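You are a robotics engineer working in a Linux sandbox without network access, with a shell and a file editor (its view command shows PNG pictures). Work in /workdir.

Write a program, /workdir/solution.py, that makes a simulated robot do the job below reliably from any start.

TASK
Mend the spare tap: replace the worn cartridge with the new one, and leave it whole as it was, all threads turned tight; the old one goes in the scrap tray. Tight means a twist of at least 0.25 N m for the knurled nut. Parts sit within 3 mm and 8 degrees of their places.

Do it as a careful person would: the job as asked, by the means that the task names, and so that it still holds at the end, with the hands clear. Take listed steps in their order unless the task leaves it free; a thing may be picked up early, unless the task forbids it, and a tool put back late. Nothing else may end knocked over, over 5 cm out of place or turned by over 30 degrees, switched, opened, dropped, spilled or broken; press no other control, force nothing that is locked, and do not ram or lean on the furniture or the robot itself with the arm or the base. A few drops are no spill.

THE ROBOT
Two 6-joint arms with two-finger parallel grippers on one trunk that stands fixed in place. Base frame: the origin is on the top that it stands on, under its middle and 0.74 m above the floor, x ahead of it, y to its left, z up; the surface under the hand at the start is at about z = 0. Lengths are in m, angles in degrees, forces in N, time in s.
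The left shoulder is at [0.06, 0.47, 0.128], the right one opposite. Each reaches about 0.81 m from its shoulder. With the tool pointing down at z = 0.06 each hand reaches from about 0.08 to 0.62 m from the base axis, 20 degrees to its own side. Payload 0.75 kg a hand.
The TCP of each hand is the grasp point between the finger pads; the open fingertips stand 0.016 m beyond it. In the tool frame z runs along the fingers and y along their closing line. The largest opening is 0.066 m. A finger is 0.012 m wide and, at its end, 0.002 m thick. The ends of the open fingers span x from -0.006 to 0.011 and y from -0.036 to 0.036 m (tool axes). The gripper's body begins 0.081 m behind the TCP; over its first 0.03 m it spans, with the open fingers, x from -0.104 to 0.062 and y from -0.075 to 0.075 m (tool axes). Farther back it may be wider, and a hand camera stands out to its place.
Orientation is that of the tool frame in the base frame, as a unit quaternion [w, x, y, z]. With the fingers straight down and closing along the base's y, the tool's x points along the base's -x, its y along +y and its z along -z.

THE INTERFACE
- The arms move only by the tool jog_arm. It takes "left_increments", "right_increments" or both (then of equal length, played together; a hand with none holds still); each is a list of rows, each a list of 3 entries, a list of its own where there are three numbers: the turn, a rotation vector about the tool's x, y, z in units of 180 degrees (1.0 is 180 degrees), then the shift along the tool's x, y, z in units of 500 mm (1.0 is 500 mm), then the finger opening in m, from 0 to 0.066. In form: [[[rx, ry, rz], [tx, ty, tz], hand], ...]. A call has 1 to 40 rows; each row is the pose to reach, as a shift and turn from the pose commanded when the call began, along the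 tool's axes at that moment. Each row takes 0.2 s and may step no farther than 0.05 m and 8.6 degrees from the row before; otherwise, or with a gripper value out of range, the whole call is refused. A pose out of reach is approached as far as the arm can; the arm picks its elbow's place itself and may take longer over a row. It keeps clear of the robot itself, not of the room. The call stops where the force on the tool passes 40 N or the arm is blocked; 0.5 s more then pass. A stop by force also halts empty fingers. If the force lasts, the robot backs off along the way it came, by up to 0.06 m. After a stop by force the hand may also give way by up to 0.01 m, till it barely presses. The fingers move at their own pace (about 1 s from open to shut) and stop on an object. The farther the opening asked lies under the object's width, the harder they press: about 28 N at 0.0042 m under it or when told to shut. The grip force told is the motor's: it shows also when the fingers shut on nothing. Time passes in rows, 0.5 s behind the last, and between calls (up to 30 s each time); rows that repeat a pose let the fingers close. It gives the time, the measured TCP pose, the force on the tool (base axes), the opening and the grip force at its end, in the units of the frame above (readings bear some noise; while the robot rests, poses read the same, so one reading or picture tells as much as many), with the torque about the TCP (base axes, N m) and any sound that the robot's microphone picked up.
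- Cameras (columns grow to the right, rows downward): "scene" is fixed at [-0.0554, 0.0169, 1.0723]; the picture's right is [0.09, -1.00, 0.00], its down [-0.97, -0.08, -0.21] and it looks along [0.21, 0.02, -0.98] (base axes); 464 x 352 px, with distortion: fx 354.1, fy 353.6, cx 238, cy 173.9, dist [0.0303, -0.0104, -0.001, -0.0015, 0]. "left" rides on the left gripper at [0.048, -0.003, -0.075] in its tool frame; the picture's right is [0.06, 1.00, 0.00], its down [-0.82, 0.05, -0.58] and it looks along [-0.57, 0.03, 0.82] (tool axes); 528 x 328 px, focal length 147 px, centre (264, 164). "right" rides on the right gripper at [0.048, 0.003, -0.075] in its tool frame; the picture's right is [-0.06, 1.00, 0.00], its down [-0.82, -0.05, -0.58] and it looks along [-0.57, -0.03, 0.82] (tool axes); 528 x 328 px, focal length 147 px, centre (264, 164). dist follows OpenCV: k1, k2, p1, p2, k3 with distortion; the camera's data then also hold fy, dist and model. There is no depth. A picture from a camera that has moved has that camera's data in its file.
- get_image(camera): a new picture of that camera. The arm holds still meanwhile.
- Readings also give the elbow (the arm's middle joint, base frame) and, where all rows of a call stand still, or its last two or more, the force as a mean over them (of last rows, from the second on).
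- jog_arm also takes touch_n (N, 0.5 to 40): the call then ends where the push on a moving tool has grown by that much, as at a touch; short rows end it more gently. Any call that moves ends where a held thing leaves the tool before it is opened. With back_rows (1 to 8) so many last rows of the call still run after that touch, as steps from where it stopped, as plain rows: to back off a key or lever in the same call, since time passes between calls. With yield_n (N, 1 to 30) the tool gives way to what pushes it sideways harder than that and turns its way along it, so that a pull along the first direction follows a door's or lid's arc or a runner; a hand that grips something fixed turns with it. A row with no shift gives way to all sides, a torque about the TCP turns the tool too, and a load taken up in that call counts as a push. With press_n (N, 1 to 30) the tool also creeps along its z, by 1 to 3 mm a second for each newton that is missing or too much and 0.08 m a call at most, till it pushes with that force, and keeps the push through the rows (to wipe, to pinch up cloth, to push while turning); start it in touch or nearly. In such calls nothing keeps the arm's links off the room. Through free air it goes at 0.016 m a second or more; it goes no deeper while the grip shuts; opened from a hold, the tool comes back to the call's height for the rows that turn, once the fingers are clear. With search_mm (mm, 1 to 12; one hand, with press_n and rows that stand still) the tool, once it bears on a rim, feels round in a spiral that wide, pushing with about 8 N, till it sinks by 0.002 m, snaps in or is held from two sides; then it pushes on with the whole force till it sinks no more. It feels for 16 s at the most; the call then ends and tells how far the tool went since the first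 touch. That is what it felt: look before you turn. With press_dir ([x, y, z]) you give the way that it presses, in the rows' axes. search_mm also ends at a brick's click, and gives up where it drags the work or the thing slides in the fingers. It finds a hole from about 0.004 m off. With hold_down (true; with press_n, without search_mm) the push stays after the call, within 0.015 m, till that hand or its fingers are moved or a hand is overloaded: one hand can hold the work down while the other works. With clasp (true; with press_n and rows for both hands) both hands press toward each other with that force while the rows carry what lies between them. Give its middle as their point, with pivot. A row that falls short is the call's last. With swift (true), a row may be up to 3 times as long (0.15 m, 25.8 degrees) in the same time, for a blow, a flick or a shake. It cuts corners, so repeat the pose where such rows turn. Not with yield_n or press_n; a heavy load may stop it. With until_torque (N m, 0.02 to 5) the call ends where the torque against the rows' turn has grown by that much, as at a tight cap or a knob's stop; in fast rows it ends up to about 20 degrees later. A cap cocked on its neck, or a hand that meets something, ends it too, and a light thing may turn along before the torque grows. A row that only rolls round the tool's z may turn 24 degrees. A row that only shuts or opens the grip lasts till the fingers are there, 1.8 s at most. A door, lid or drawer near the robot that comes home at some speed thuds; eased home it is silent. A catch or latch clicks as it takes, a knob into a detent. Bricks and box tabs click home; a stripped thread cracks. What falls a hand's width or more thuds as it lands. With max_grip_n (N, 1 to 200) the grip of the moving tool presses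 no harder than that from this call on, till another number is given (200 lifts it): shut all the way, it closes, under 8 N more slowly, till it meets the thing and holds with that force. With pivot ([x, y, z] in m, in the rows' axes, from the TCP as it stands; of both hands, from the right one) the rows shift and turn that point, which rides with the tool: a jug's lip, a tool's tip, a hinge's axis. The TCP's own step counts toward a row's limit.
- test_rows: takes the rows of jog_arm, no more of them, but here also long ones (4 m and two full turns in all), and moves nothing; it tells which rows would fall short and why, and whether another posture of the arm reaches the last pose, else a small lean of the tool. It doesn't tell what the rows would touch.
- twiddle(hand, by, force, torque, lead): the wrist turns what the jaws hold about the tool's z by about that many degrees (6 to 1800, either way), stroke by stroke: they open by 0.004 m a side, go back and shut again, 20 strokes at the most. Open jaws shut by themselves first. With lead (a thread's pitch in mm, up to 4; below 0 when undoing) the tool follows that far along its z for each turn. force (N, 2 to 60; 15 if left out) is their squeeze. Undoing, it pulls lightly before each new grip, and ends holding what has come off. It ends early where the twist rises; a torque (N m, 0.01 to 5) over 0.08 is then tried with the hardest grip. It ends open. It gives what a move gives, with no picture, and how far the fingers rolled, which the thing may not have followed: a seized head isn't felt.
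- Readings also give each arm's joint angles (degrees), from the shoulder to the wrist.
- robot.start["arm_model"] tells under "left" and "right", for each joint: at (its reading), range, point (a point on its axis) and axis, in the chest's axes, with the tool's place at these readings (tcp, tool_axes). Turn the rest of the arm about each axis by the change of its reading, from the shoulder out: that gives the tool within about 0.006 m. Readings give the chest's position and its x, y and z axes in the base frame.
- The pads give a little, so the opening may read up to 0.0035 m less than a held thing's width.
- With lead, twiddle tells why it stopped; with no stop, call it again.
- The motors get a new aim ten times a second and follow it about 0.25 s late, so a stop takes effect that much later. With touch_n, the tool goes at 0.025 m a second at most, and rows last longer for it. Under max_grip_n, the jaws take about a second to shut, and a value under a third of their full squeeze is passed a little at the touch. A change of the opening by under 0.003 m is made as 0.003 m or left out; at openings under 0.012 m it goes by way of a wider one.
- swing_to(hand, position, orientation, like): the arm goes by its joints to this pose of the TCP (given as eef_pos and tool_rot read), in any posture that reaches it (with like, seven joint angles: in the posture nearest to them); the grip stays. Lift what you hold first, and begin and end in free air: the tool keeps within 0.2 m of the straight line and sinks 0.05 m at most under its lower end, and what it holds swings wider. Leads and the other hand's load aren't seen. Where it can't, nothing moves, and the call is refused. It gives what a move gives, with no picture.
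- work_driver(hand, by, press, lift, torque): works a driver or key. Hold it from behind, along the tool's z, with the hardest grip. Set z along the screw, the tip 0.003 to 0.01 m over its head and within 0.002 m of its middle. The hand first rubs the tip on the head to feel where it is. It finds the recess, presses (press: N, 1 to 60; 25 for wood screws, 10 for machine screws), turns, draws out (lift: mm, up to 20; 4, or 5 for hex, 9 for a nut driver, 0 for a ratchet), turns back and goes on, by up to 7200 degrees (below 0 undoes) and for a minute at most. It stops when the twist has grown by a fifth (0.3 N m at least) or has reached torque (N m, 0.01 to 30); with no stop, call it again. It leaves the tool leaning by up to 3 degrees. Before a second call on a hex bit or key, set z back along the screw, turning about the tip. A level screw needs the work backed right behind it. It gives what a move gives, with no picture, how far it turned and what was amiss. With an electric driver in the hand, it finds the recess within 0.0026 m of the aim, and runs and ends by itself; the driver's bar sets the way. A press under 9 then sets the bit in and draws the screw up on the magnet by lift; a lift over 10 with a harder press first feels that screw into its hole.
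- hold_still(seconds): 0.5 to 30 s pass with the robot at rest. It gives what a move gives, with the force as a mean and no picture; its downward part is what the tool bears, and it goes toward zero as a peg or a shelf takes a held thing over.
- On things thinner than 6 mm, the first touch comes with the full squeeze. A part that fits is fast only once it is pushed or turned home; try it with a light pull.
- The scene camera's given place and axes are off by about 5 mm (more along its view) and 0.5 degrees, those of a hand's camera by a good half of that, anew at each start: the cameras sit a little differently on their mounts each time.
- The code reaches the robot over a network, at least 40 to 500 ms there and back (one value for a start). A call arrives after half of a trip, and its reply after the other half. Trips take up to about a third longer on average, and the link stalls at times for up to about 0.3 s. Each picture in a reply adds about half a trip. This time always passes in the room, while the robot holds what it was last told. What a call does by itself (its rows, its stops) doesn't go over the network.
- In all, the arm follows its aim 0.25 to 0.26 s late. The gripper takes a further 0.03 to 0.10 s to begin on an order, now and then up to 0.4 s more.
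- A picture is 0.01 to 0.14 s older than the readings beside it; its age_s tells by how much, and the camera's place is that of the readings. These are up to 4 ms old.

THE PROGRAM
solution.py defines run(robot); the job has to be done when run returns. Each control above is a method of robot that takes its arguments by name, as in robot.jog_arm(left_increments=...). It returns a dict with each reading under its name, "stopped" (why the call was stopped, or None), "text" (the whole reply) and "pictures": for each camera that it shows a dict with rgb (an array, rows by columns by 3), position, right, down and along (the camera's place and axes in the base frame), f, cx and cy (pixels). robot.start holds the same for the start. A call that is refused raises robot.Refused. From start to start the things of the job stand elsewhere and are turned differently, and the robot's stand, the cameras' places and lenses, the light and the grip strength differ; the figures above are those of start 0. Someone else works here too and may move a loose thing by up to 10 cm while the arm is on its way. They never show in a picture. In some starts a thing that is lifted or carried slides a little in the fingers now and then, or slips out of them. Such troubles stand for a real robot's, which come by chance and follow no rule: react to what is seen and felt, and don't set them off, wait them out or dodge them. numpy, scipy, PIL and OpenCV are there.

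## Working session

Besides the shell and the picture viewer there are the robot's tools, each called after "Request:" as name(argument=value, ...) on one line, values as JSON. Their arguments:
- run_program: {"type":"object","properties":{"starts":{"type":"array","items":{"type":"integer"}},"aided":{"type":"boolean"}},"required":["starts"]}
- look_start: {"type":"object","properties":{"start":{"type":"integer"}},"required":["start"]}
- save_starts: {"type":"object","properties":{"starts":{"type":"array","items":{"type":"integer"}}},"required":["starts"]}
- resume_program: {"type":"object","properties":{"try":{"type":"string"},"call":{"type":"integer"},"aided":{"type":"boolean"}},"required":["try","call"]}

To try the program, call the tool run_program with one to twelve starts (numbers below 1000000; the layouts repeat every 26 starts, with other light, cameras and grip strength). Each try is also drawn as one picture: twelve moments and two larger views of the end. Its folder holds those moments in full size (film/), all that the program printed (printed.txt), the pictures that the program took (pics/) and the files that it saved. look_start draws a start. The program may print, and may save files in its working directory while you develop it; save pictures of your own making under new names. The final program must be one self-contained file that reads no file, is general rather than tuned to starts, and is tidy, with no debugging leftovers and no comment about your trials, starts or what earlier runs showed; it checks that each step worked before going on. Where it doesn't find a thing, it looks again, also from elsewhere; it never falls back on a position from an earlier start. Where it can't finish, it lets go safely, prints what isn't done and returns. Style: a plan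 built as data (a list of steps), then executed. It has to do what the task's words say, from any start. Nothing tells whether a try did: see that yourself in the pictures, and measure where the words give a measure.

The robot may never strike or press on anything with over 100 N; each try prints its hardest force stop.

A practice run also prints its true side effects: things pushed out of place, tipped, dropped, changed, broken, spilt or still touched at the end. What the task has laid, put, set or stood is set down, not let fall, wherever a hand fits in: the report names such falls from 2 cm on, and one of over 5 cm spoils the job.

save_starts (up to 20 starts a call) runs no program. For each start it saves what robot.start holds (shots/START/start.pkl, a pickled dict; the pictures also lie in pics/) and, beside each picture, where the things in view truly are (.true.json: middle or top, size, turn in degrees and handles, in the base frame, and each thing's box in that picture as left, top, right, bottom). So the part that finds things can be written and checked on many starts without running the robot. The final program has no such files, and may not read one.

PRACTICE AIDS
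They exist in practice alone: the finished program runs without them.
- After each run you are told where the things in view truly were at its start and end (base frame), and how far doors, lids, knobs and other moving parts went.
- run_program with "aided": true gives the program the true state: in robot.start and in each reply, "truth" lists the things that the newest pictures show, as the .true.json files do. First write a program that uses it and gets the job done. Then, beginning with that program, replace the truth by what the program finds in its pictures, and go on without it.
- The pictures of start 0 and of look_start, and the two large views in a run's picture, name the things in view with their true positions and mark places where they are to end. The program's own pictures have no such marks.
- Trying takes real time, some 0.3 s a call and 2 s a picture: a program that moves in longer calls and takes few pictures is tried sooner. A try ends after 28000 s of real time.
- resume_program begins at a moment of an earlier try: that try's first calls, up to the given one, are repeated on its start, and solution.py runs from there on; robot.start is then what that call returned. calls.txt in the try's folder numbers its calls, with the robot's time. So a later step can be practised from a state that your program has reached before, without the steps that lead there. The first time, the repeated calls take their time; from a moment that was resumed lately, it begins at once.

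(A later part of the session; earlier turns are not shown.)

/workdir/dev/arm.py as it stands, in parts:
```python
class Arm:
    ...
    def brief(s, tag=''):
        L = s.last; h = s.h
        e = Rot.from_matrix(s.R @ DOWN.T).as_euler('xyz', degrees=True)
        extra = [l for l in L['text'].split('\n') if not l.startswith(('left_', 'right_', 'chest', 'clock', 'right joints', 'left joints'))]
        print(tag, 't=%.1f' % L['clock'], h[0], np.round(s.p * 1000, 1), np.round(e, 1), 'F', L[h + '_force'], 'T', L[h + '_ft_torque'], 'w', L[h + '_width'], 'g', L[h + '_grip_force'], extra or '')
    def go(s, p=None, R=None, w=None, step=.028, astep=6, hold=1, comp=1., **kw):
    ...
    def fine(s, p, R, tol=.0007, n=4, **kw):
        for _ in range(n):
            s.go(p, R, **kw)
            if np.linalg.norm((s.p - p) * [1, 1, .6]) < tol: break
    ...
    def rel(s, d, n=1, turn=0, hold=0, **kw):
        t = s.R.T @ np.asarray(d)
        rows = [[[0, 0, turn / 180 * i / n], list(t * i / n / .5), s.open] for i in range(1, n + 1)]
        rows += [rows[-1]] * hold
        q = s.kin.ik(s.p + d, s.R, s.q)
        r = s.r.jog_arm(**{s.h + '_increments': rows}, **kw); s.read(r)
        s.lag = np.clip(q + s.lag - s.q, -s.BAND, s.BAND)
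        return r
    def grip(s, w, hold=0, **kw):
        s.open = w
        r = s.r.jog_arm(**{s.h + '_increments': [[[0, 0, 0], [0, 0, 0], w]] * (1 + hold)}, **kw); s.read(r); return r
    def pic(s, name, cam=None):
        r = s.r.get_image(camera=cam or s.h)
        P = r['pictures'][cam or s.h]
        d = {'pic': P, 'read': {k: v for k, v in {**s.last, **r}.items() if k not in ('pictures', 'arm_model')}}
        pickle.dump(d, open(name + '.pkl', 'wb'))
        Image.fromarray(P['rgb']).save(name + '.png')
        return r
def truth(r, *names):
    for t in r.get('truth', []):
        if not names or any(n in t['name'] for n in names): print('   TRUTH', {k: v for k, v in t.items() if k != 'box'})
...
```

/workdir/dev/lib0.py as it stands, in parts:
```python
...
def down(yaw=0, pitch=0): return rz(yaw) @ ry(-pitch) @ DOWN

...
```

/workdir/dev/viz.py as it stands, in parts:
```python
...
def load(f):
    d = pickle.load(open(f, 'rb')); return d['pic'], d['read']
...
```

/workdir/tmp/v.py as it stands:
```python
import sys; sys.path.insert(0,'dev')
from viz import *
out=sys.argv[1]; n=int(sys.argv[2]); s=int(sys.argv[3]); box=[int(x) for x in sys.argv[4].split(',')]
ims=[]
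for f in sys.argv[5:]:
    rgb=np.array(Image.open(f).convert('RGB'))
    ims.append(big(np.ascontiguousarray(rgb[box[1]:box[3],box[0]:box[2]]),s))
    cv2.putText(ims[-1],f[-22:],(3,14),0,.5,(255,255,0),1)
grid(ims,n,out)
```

View /workdir/tmp/a.png

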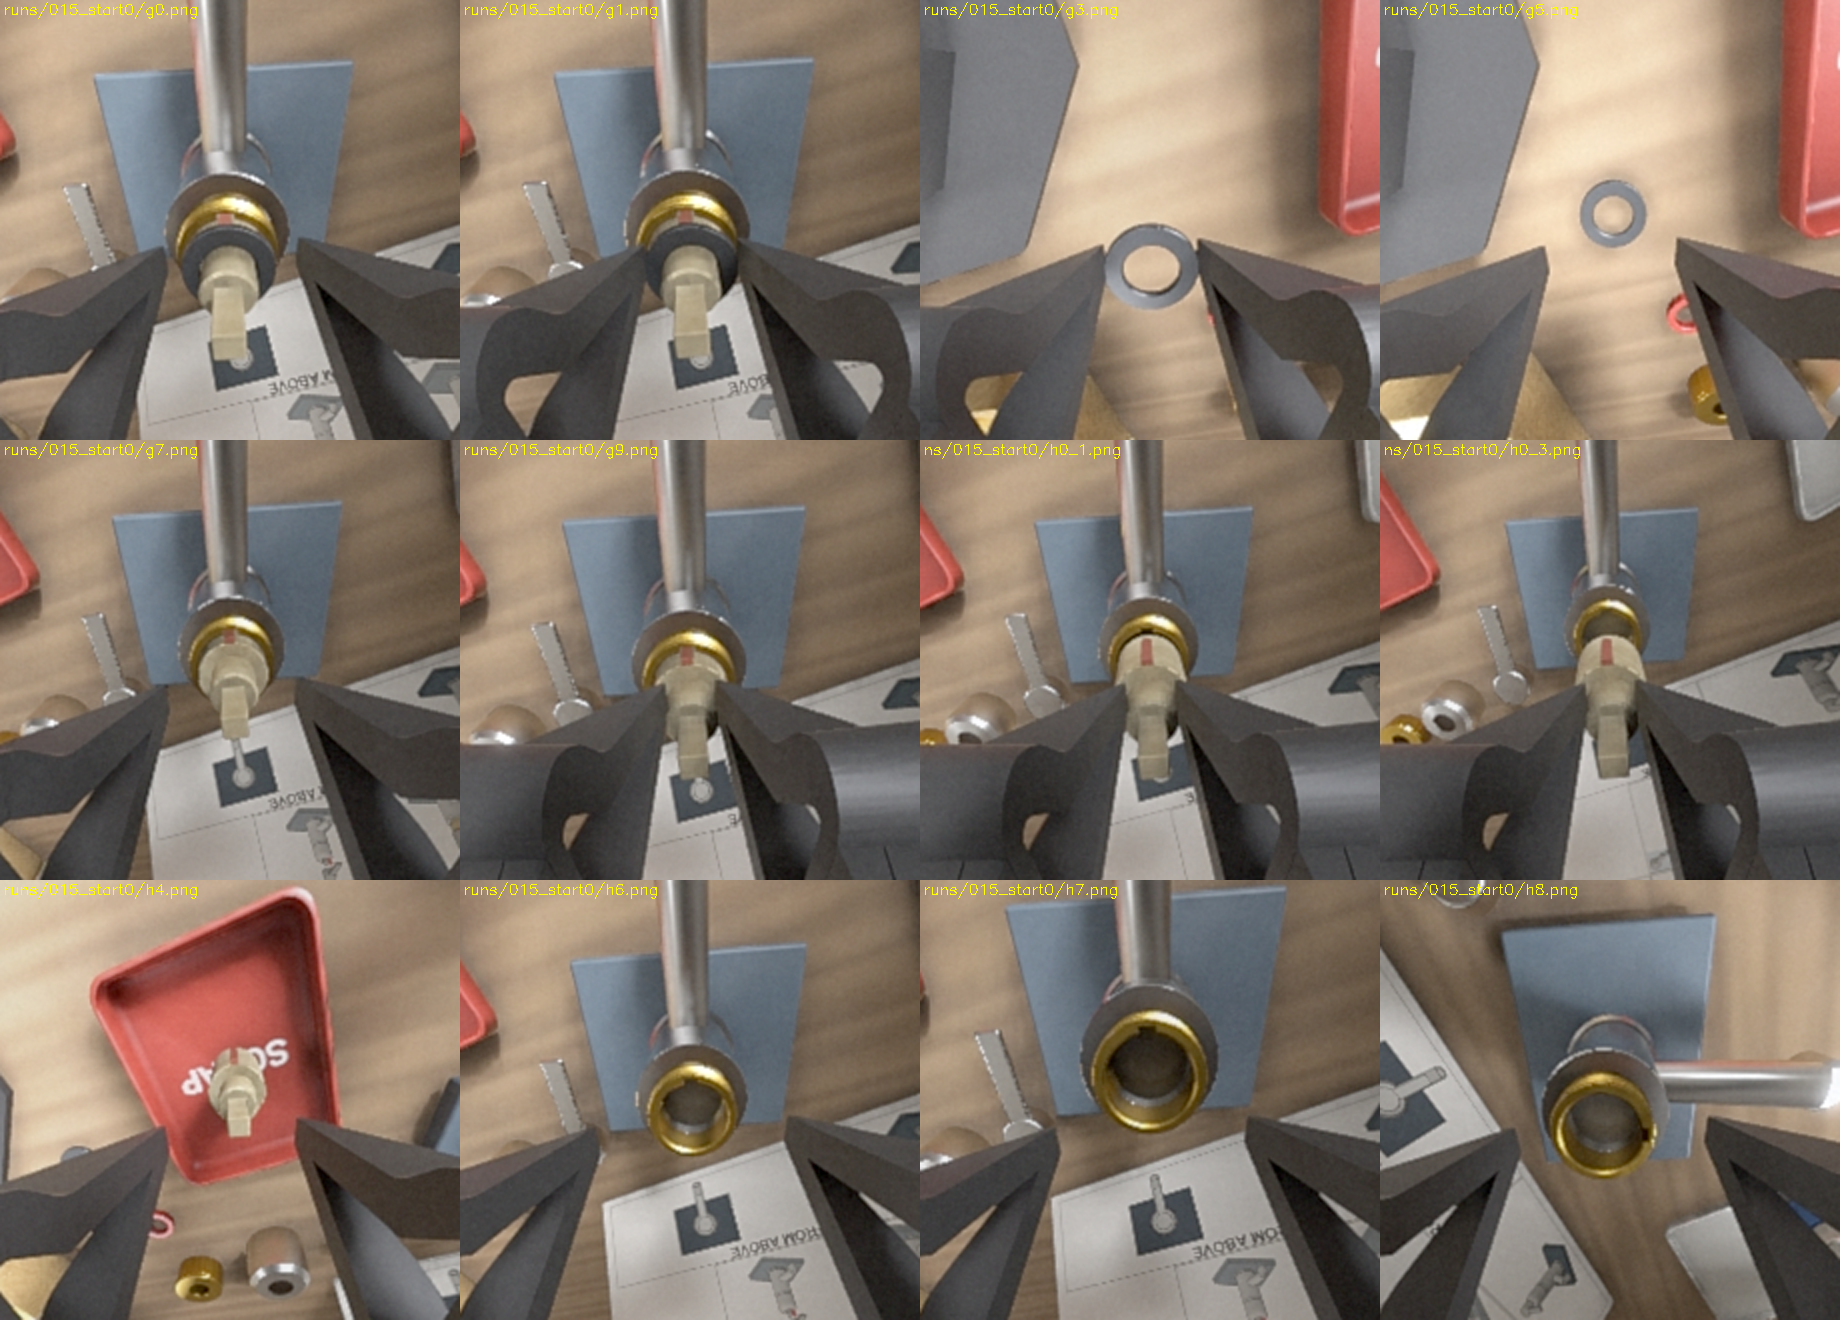

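```bash
cd /workdir && grep -a "would meet" runs/015_start0/printed.txt | cut -c100-600 | head -1; python - <<'E'
import pickle, json, numpy as np
for s in range(26):
    T={t['name']:t for t in json.load(open(f'shots/{s}/pics/000_scene.true.json'))['things'] if 'centre' in t}
    for c in ('left','right'):
        T={**{t['name']:t for t in json.load(open(f'shots/{s}/pics/000_{c}.true.json'))['things'] if 'centre' in t},**T}
    d=pickle.load(open(f'shots/{s}/start.pkl','rb'))
    t=T['spare tap']; a=np.radians(t['yaw']+90); ax=np.array(t['centre'][:2])+.03*np.array([np.cos(a),np.sin(a)])
    g=lambda n:(np.round(T[n]['centre'][:2],2).tolist(),T[n]['yaw']) if n in T else None
    print(s,ax.round(3),t['yaw']+90,'dR %.3f dL %.3f'%(np.hypot(*(ax-[.06,-.47])),np.hypot(*(ax-[.06,.47]))),'new',g('new cartridge'),'tray',g('parts tray'),'scrap',g('scrap tray'),'leaf',g('leaflet'),d['chest position'],d['arm_model']['right']['point'][1])
E
```

```text
32 g 9.9 ["right hand out of reach, approached as far as the arm can: row 6 (row 6: the arm would meet the robot's body; short by 0.005 m and 0.0 degrees)", 'stops so far: 1, the hardest at 47 N']
0 [ 0.254 -0.042] -16.0 dR 0.470 dL 0.548 new ([0.12, 0.14], -79.0) tray ([0.16, 0.21], -79.0) scrap ([0.13, -0.23], -89.0) leaf ([0.46, 0.03], -86.0) [0.0001, 0.0, 0.128] [0.06, -0.47, 0.0]
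1 [ 0.236 -0.071] -15.0 dR 0.436 dL 0.569 new ([0.13, 0.14], -76.0) tray ([0.16, 0.21], -76.0) scrap ([0.18, -0.26], -83.0) leaf ([0.45, -0.06], -85.0) [0.0001, -0.0, 0.128] [0.06, -0.47, 0.0]
2 [0.194 0.01 ] 1.0 dR 0.498 dL 0.480 new ([0.08, 0.24], -112.0) tray ([0.14, 0.28], -112.0) scrap ([0.12, -0.18], -91.0) leaf ([0.45, 0.02], -88.0) [0.0001, 0.0, 0.1283] [0.06, -0.47, 0.0]
3 [ 0.228 -0.012] 19.0 dR 0.488 dL 0.511 new ([0.1, 0.16], -96.0) tray ([0.15, 0.21], -96.0) scrap ([0.14, -0.22], -101.0) leaf ([0.44, -0.02], -91.0) [-0.0, -0.0001, 0.1279] [0.06, -0.47, 0.0]
4 [0.233 0.016] 36.0 dR 0.516 dL 0.486 new ([0.14, 0.18], -84.0) tray ([0.18, 0.24], -84.0) scrap ([0.12, -0.23], -83.0) leaf ([0.46, -0.02], -87.0) [-0.0002, -0.0001, 0.1279] [0.06, -0.47, 0.0]
5 [0.231 0.024] 10.0 dR 0.523 dL 0.477 new ([0.1, 0.19], -99.0) tray ([0.16, 0.24], -99.0) scrap ([0.12, -0.23], -100.0) leaf ([0.43, 0.02], -93.0) [0.0001, -0.0001, 0.128] [0.06, -0.47, 0.0]
6 [ 0.193 -0.   ] -2.0 dR 0.488 dL 0.488 new ([0.12, 0.16], -97.0) tray ([0.17, 0.22], -97.0) scrap ([0.18, -0.2], -83.0) leaf ([0.46, 0.02], -96.0) [-0.0, -0.0, 0.128] [0.06, -0.47, 0.0]
7 [ 0.234 -0.003] 27.0 dR 0.498 dL 0.504 new ([0.11, 0.17], -71.0) tray ([0.14, 0.24], -71.0) scrap ([0.13, -0.22], -89.0) leaf ([0.45, 0.0], -89.0) [0.0, 0.0, 0.1278] [0.06, -0.47, 0.0]
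8 [0.206 0.012] 7.0 dR 0.503 dL 0.481 new ([0.06, 0.19], -108.0) tray ([0.13, 0.23], -108.0) scrap ([0.16, -0.19], -97.0) leaf ([0.44, 0.02], -92.0) [0.0, -0.0001, 0.128] [0.06, -0.47, 0.0]
9 [ 0.229 -0.04 ] -10.0 dR 0.462 dL 0.537 new ([0.16, 0.15], -65.0) tray ([0.18, 0.23], -65.0) scrap ([0.17, -0.24], -73.0) leaf ([0.45, -0.0], -87.0) [-0.0001, 0.0001, 0.1279] [0.06, -0.47, 0.0]
10 [ 0.239 -0.021] -23.0 dR 0.483 dL 0.522 new ([0.07, 0.21], -115.0) tray ([0.14, 0.24], -115.0) scrap ([0.16, -0.22], -105.0) leaf ([0.45, 0.01], -88.0) [-0.0001, -0.0, 0.1282] [0.06, -0.47, 0.0]
11 [ 0.185 -0.049] -2.0 dR 0.439 dL 0.534 new ([0.06, 0.19], -115.0) tray ([0.13, 0.22], -115.0) scrap ([0.14, -0.24], -63.0) leaf ([0.43, 0.02], -101.0) [-0.0, -0.0001, 0.1279] [0.06, -0.47, 0.0]
12 [ 0.172 -0.125] -2.0 dR 0.363 dL 0.605 new ([0.09, 0.11], -105.0) tray None scrap ([0.17, -0.32], -100.0) leaf ([0.46, -0.09], -92.0) [0.0001, 0.0001, 0.128] [0.06, -0.47, 0.0]
13 [ 0.222 -0.049] 2.0 dR 0.451 dL 0.544 new ([0.07, 0.19], -106.0) tray ([0.13, 0.24], -106.0) scrap ([0.15, -0.22], -79.0) leaf ([0.46, -0.02], -85.0) [0.0001, -0.0002, 0.128] [0.06, -0.47, 0.0]
14 [ 0.228 -0.043] -20.0 dR 0.459 dL 0.540 new ([0.06, 0.2], -125.0) tray ([0.14, 0.23], -125.0) scrap ([0.13, -0.23], -66.0) leaf ([0.46, 0.02], -93.0) [-0.0, -0.0001, 0.128] [0.06, -0.47, 0.0]
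15 [ 0.214 -0.072] -22.0 dR 0.426 dL 0.564 new ([0.06, 0.15], -104.0) tray None scrap ([0.17, -0.29], -95.0) leaf ([0.44, -0.06], -95.0) [0.0, 0.0001, 0.128] [0.06, -0.47, 0.0]
16 [0.24  0.014] 30.0 dR 0.516 dL 0.490 new ([0.14, 0.18], -73.0) tray ([0.17, 0.25], -73.0) scrap ([0.17, -0.23], -61.0) leaf ([0.44, -0.01], -90.0) [0.0001, -0.0001, 0.1281] [0.06, -0.47, 0.0]
17 [ 0.201 -0.025] -14.0 dR 0.467 dL 0.515 new ([0.12, 0.14], -79.0) tray ([0.15, 0.21], -79.0) scrap ([0.12, -0.23], -101.0) leaf ([0.44, 0.01], -104.0) [0.0, 0.0, 0.1282] [0.06, -0.47, 0.0]
18 [ 0.184 -0.035] 2.0 dR 0.452 dL 0.520 new ([0.08, 0.17], -113.0) tray ([0.14, 0.2], -113.0) scrap ([0.14, -0.24], -90.0) leaf ([0.44, -0.06], -101.0) [0.0, 0.0002, 0.1281] [0.06, -0.47, 0.0]
19 [ 0.185 -0.132] -9.0 dR 0.361 dL 0.614 new ([0.12, 0.09], -94.0) tray None scrap ([0.14, -0.32], -129.0) leaf ([0.44, -0.08], -81.0) [0.0002, 0.0, 0.1279] [0.06, -0.47, 0.0]
20 [ 0.236 -0.025] -25.0 dR 0.479 dL 0.525 new ([0.07, 0.17], -91.0) tray ([0.12, 0.22], -91.0) scrap ([0.13, -0.22], -118.0) leaf ([0.45, -0.03], -89.0) [0.0002, 0.0001, 0.1281] [0.06, -0.47, 0.0]
21 [0.245 0.004] 15.0 dR 0.509 dL 0.502 new ([0.1, 0.18], -93.0) tray ([0.15, 0.24], -93.0) scrap ([0.15, -0.18], -83.0) leaf ([0.45, 0.01], -87.0) [0.0001, -0.0002, 0.128] [0.06, -0.47, 0.0]
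22 [ 0.233 -0.03 ] 13.0 dR 0.473 dL 0.529 new ([0.12, 0.19], -106.0) tray ([0.18, 0.23], -106.0) scrap ([0.13, -0.24], -104.0) leaf ([0.43, -0.02], -93.0) [-0.0001, -0.0001, 0.1282] [0.06, -0.47, 0.0]
23 [0.257 0.031] 6.0 dR 0.538 dL 0.481 new ([0.13, 0.18], -88.0) tray ([0.17, 0.24], -88.0) scrap ([0.14, -0.21], -99.0) leaf ([0.45, -0.01], -90.0) [0.0002, -0.0001, 0.1279] [0.06, -0.47, 0.0]
24 [ 0.255 -0.035] 10.0 dR 0.477 dL 0.541 new ([0.08, 0.16], -108.0) tray ([0.14, 0.21], -108.0) scrap ([0.14, -0.22], -77.0) leaf ([0.45, 0.01], -87.0) [0.0001, 0.0001, 0.1283] [0.06, -0.47, 0.0]
25 [ 0.211 -0.032] -4.0 dR 0.463 dL 0.524 new ([0.09, 0.2], -90.0) tray ([0.14, 0.26], -90.0) scrap ([0.14, -0.2], -100.0) leaf ([0.44, 0.01], -96.0) [0.0, -0.0, 0.128] [0.06, -0.47, 0.0]
```

```bash
cd /workdir && cat > dev/e12.py <<'E'
def run(robot):
    a = Arm(robot, 'right'); b = Arm(robot, 'left')
    ax = np.array([0.2515, -0.0458, 0])
    R = down(-16)
    def tr(*n): truth(robot.get_image(camera='right'), *n)
    def put(spot, z):
        a.go(spot + [0, 0, .22], R, comp=0); a.go(spot + [0, 0, z + .025], R, comp=0)
        a.go(spot + [0, 0, z - .012], R, step=.005, touch_n=4, comp=0); a.brief('touch')
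    def insert(xy, z0, z1, R=R, n=4):
        a.go(xy + [0, 0, z0 + .01], R, comp=0); a.fine(xy + [0, 0, z0], R, comp=0, n=5); a.brief('hover')
        a.go(xy + [0, 0, z1 - .008], R, step=.003, touch_n=n, comp=0); a.brief('in')
    a.fine(ax + [0, 0, .175], R, comp=0, w=.046)
    a.go(ax + [0, 0, .16], R, comp=0); a.fine(ax + [0, 0, .157], R, comp=0); a.brief()
    a.grip(0, max_grip_n=200); a.brief('grip')
    a.rel([0, 0, .06], n=8); a.brief('lift')
    wspot = np.array([.225, -.245, 0])
    put(wspot, .017); tr('washer')
    a.grip(.045); tr('washer')
    a.go(wspot + [0, 0, .22], R, w=.046, comp=0)
    a.go(ax + [0, 0, .21], R, comp=0)
    a.fine(ax + [0, 0, .185], R, comp=0)
    a.go(ax + [0, 0, .17], R, comp=0); a.fine(ax + [0, 0, .166], R, comp=0); a.brief()
    a.grip(0); a.brief('grip'); tr('worn')
    for off in ([0, 0, 0], [.0012, 0, 0], [0, .002, 0], [0, 0, 0]):
        a.rel([0, 0, .045], n=6)
        insert(ax + off, .197, .166); tr('worn', 'tap')
    a.grip(.04); a.rel([0, 0, .05], n=4); tr('worn', 'tap')
    # left arm looks at the new cartridge
    c = np.array([.124, .138, 0])
    b.go(c + [0, 0, .2], down(11), comp=0); r = b.pic('n0')
    b.go(c + [0, 0, .12], down(11), comp=0); r = b.pic('n1')
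    b.go(c + [0, 0, .10], down(-79), comp=0); r = b.pic('n2')
    b.go(c + [0, 0, .10], down(-79, 30), comp=0); r = b.pic('n3'); b.brief()
    b.go(c + [0, 0, .07], down(-79, 30), comp=0); r = b.pic('n4'); b.brief()
    b.go(c + [0, .01, .07], down(-79, 50), comp=0); r = b.pic('n5'); b.brief()
    b.go(c + [0, .01, .22], down(-79, 30), comp=0)
    a.go([.28, -.25, .25], R, comp=0)
    b.go(ax + [0, 0, .22], down(-106, 30), comp=0); r = b.pic('n6'); b.brief()
    b.go(ax + [0, 0, .19], down(-106, 30), comp=0); r = b.pic('n7'); b.brief()
    b.go(ax + [0, .01, .16], down(-90, 55), comp=0); r = b.pic('n8'); b.brief()
    b.go(ax + [0, .06, .12], down(-90, 55), comp=0); r = b.pic('n9'); b.brief()
    b.go([.25, .25, .25], down(0), comp=0)
E
cat dev/lib0.py dev/kin.py dev/arm.py dev/e12.py > solution.py
```

```text
(no output)
```

Request:
resume_program(try="014_start0", call=209, aided=true)

```text
start 0: the program ran to its end; ended at 486 s after 85 calls; force stops 0; side effects: none; picture: runs/016_start0/film.png
truly, at the start (base frame, m): spare tap middle [0.225, -0.034, 0.067], turned -106.0 degrees; new cartridge middle [0.124, 0.138, 0.041], turned -79.0 degrees; mixer handle middle [0.224, -0.034, 0.177], turned -106.0 degrees; dome cover middle [0.254, -0.043, 0.139], turned -106.0 degrees; scrap tray top [0.131, -0.227, 0.004], turned -89.0 degrees; scrap tray middle [0.131, -0.227, 0.013], turned -89.0 degrees; leaflet middle [0.457, 0.027, 0.133], turned -86.0 degrees; parts tray middle [0.157, 0.206, 0.006], turned -79.0 degrees
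truly, at the end (base frame, m): spare tap middle [0.227, -0.036, 0.067], turned -106.0 degrees; new cartridge middle [0.124, 0.138, 0.041], turned -79.0 degrees; thrust washer middle [0.229, -0.242, 0.002], turned -104.0 degrees; limiter ring middle [0.239, -0.33, 0.004], turned -106.0 degrees; mixer handle middle [0.272, -0.157, 0.012], turned -104.0 degrees; knurled nut middle [0.318, -0.319, 0.013], turned 113.0 degrees; dome cover middle [0.304, -0.238, 0.024], turned -103.0 degrees; worn cartridge middle [0.259, -0.045, 0.157], turned -117.0 degrees; scrap tray top [0.131, -0.227, 0.004], turned -89.0 degrees; parts tray middle [0.157, 0.206, 0.006], turned -79.0 degrees; scrap tray middle [0.131, -0.227, 0.013], turned -89.0 degrees; leaflet middle [0.457, 0.027, 0.133], turned -86.0 degrees; napkin middle [0.373, -0.533, 0.027], its own corners [[0.411, -0.531, 0.006], [0.45, -0.594, 0.025], [0.287, -0.662, 0.007], [0.294, -0.414, 0.044]], 36% lying open; linen basket middle [0.37, -0.555, 0.033], turned -90.0 degrees
asked; the commanded pose now lies on the row's line, as far along as the tool got"]
   TRUTH {'name': 'spare tap', 'centre': [0.227, -0.036, 0.067], 'size': [0.15, 0.179, 0.133], 'yaw': -106.0, 'tilt': 0, 'foot_top_z': [0.0, 0.133]}
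   TRUTH {'name': 'worn cartridge', 'centre': [0.255, -0.041, 0.17], 'size': [0.03, 0.032, 0.074], 'yaw': -103.0, 'tilt': 1, 'foot_top_z': [0.132, 0.207]}
hover t=441.6 r [251.  -45.7 196.5] [ -0.    0.1 -16.1] F [0.3, 1.0, -2.7] T [0.07, 0.0, 0.0] w 0.0174 g 28.0 ['stops so far: 1, the hardest at 47 N']
in t=443.0 r [250.9 -44.2 192.6] [  0.5  -0.  -16.1] F [2.2, 5.0, 0.7] T [-0.09, 0.05, 0.02] w 0.0174 g 27.9 ['stops so far: 1, the hardest at 47 N', "stopped in row 3 (right hand): the force on the tool changed by as much as was asked; the commanded pose now lies on the row's line, as far along as the tool got"]
   TRUTH {'name': 'spare tap', 'centre': [0.227, -0.036, 0.067], 'size': [0.15, 0.179, 0.133], 'yaw': -106.0, 'tilt': 0, 'foot_top_z': [0.0, 0.133]}
   TRUTH {'name': 'worn cartridge', 'centre': [0.255, -0.041, 0.173], 'size': [0.03, 0.032, 0.074], 'yaw': -103.0, 'tilt': 1, 'foot_top_z': [0.135, 0.21]}
   TRUTH {'name': 'spare tap', 'centre': [0.227, -0.036, 0.067], 'size': [0.15, 0.179, 0.133], 'yaw': -106.0, 'tilt': 0, 'foot_top_z': [0.0, 0.133]}
   TRUTH {'name': 'worn cartridge', 'centre': [0.259, -0.045, 0.157], 'size': [0.03, 0.032, 0.074], 'yaw': -117.0, 'tilt': 10, 'foot_top_z': [0.117, 0.196]}
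 t=460.8 l [124.4 138.   95.1] [ -0.1 -29.1 -79.3] F [0.4, -3.4, -0.9] T [0.09, -0.02, -0.02] w 0.066 g 0.1 ['stops so far: 1, the hardest at 47 N']
 t=462.6 l [125.7 138.   75.9] [  0.1 -30.8 -78.6] F [0.4, -0.4, 2.0] T [0.08, 0.07, 0.03] w 0.066 g 0.0 ['stops so far: 1, the hardest at 47 N']
 t=465.0 l [122.5 147.3  67.1] [ -0.4 -49.8 -79. ] F [0.4, -2.8, 0.8] T [0.1, 0.06, 0.0] w 0.066 g 0.1 ['stops so far: 1, the hardest at 47 N']
 t=473.4 l [249.8 -45.4 218. ] [  -0.3  -29.7 -106.1] F [-2.9, 4.7, -2.5] T [-0.04, -0.1, 0.07] w 0.066 g 0.0 ['stops so far: 1, the hardest at 47 N']
 t=475.4 l [253.  -48.3 193.3] [  -0.   -30.3 -106.2] F [0.5, -1.0, 2.2] T [0.11, 0.02, -0.04] w 0.066 g 0.0 ['stops so far: 1, the hardest at 47 N']
 t=478.0 l [248.4 -38.4 148.6] [ -1.  -54.4 -89.5] F [3.0, -4.7, -1.4] T [0.05, 0.0, -0.11] w 0.066 g 0.0 ['stops so far: 1, the hardest at 47 N']
 t=480.3 l [253.6  13.6 123.2] [  0.2 -55.  -89.9] F [1.8, -3.9, -1.2] T [0.05, -0.14, 0.07] w 0.066 g 0.0 ['stops so far: 1, the hardest at 47 N']
```

```bash
cd /workdir && sed "s/\['stops so far[^]',]*, the hardest at [0-9]* N'//" runs/016_start0/printed.txt | cut -c1-200; python tmp/v.py tmp/a.png 4 2 150,10,380,230 runs/016_start0/n?.png; tail -1 runs/016_start0/calls.txt
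```

```text
 t=372.5 r [251.6 -45.1 155.9] [ -0.    0.2 -15.9] F [-0.5, -0.2, 0.0] T [-0.06, 0.03, 0.0] w 0.046 g 0.1 ]
grip t=374.0 r [252.7 -45.7 155.6] [ -0.    0.1 -16. ] F [-0.2, -0.5, 2.1] T [-0.12, 0.0, 0.0] w 0.0315 g 28.1 ]
lift t=376.4 r [252.6 -45.7 214.3] [  0.1   0.  -16. ] F [-2.9, -4.9, -1.8] T [0.04, -0.08, -0.02] w 0.0315 g 28.3 ]
touch t=384.1 r [ 225.4 -244.7   16.9] [  0.4  -0.1 -16.1] F [1.0, 1.4, 5.0] T [-0.12, 0.07, -0.01] w 0.0315 g 27.8 , "stopped in row 9 (right hand): the force on the tool changed by as much as was as
   TRUTH {'name': 'thrust washer', 'centre': [0.229, -0.242, 0.004], 'size': [0.032, 0.032, 0.004], 'yaw': -104.0, 'tilt': 1, 'foot_top_z': [0.002, 0.007]}
   TRUTH {'name': 'thrust washer', 'centre': [0.229, -0.242, 0.002], 'size': [0.032, 0.032, 0.004], 'yaw': -104.0, 'tilt': 0, 'foot_top_z': [0.0, 0.004]}
 t=399.3 r [251.5 -46.3 166.6] [ -0.1   0.1 -16. ] F [0.9, 1.6, 1.4] T [-0.12, -0.01, -0.01] w 0.0445 g 0.1 ]
grip t=400.7 r [251.  -46.5 164. ] [ -0.4   0.1 -16.4] F [0.0, -0.9, -0.3] T [0.15, 0.01, 0.0] w 0.0174 g 27.6 ]
   TRUTH {'name': 'worn cartridge', 'centre': [0.255, -0.043, 0.144], 'size': [0.03, 0.032, 0.074], 'yaw': -103.0, 'tilt': 0, 'foot_top_z': [0.107, 0.181]}
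hover t=410.8 r [251.5 -46.5 194.5] [ -0.5   0.  -16.1] F [0.3, -0.5, -2.4] T [0.06, -0.08, 0.02] w 0.0174 g 28.0 ]
in t=412.3 r [251.5 -44.3 193.6] [  0.2   0.1 -16. ] F [1.9, 3.9, 1.7] T [-0.08, -0.01, 0.0] w 0.0174 g 28.1 , "stopped in row 3 (right hand): the force on the tool changed by as much as was asked; th
   TRUTH {'name': 'spare tap', 'centre': [0.227, -0.036, 0.067], 'size': [0.15, 0.179, 0.133], 'yaw': -106.0, 'tilt': 0, 'foot_top_z': [0.0, 0.133]}
   TRUTH {'name': 'worn cartridge', 'centre': [0.255, -0.041, 0.174], 'size': [0.03, 0.032, 0.074], 'yaw': -103.0, 'tilt': 0, 'foot_top_z': [0.136, 0.211]}
hover t=418.7 r [253.  -45.8 196.6] [ -0.1  -0.1 -16. ] F [-1.5, -2.6, -0.5] T [0.08, -0.04, -0.03] w 0.0174 g 28.3 ]
in t=420.6 r [251.3 -46.6 186.6] [ -0.7   0.1 -15.8] F [-1.8, -3.7, -2.9] T [0.13, -0.07, 0.01] w 0.0174 g 28.4 , "stopped in row 5 (right hand): the force on the tool changed by as much as was asked;
   TRUTH {'name': 'spare tap', 'centre': [0.227, -0.036, 0.067], 'size': [0.15, 0.179, 0.133], 'yaw': -106.0, 'tilt': 0, 'foot_top_z': [0.0, 0.133]}
   TRUTH {'name': 'worn cartridge', 'centre': [0.255, -0.044, 0.167], 'size': [0.03, 0.032, 0.074], 'yaw': -102.0, 'tilt': 1, 'foot_top_z': [0.13, 0.204]}
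hover t=429.4 r [251.7 -43.8 197. ] [ -0.    0.1 -15.9] F [3.3, 6.4, 1.9] T [-0.06, 0.09, 0.08] w 0.0174 g 28.4 ]
in t=431.5 r [251.5 -44.8 189.6] [  0.9   0.  -16. ] F [0.7, 1.6, 2.4] T [-0.04, 0.03, 0.04] w 0.0174 g 27.9 , "stopped in row 6 (right hand): the force on the tool changed by as much as was asked; th
   TRUTH {'name': 'spare tap', 'centre': [0.227, -0.036, 0.067], 'size': [0.15, 0.179, 0.133], 'yaw': -106.0, 'tilt': 0, 'foot_top_z': [0.0, 0.133]}
   TRUTH {'name': 'worn cartridge', 'centre': [0.255, -0.041, 0.17], 'size': [0.03, 0.032, 0.074], 'yaw': -103.0, 'tilt': 1, 'foot_top_z': [0.132, 0.207]}
hover t=441.6 r [251.  -45.7 196.5] [ -0.    0.1 -16.1] F [0.3, 1.0, -2.7] T [0.07, 0.0, 0.0] w 0.0174 g 28.0 ]
in t=443.0 r [250.9 -44.2 192.6] [  0.5  -0.  -16.1] F [2.2, 5.0, 0.7] T [-0.09, 0.05, 0.02] w 0.0174 g 27.9 , "stopped in row 3 (right hand): the force on the tool changed by as much as was asked; th
   TRUTH {'name': 'spare tap', 'centre': [0.227, -0.036, 0.067], 'size': [0.15, 0.179, 0.133], 'yaw': -106.0, 'tilt': 0, 'foot_top_z': [0.0, 0.133]}
   TRUTH {'name': 'worn cartridge', 'centre': [0.255, -0.041, 0.173], 'size': [0.03, 0.032, 0.074], 'yaw': -103.0, 'tilt': 1, 'foot_top_z': [0.135, 0.21]}
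   TRUTH {'name': 'spare tap', 'centre': [0.227, -0.036, 0.067], 'size': [0.15, 0.179, 0.133], 'yaw': -106.0, 'tilt': 0, 'foot_top_z': [0.0, 0.133]}
   TRUTH {'name': 'worn cartridge', 'centre': [0.259, -0.045, 0.157], 'size': [0.03, 0.032, 0.074], 'yaw': -117.0, 'tilt': 10, 'foot_top_z': [0.117, 0.196]}
 t=460.8 l [124.4 138.   95.1] [ -0.1 -29.1 -79.3] F [0.4, -3.4, -0.9] T [0.09, -0.02, -0.02] w 0.066 g 0.1 ]
 t=462.6 l [125.7 138.   75.9] [  0.1 -30.8 -78.6] F [0.4, -0.4, 2.0] T [0.08, 0.07, 0.03] w 0.066 g 0.0 ]
 t=465.0 l [122.5 147.3  67.1] [ -0.4 -49.8 -79. ] F [0.4, -2.8, 0.8] T [0.1, 0.06, 0.0] w 0.066 g 0.1 ]
 t=473.4 l [249.8 -45.4 218. ] [  -0.3  -29.7 -106.1] F [-2.9, 4.7, -2.5] T [-0.04, -0.1, 0.07] w 0.066 g 0.0 ]
 t=475.4 l [253.  -48.3 193.3] [  -0.   -30.3 -106.2] F [0.5, -1.0, 2.2] T [0.11, 0.02, -0.04] w 0.066 g 0.0 ]
 t=478.0 l [248.4 -38.4 148.6] [ -1.  -54.4 -89.5] F [3.0, -4.7, -1.4] T [0.05, 0.0, -0.11] w 0.066 g 0.0 ]
 t=480.3 l [253.6  13.6 123.2] [  0.2 -55.  -89.9] F [1.8, -3.9, -1.2] T [0.05, -0.14, 0.07] w 0.066 g 0.0 ]
294 485.6 s jog_arm
```

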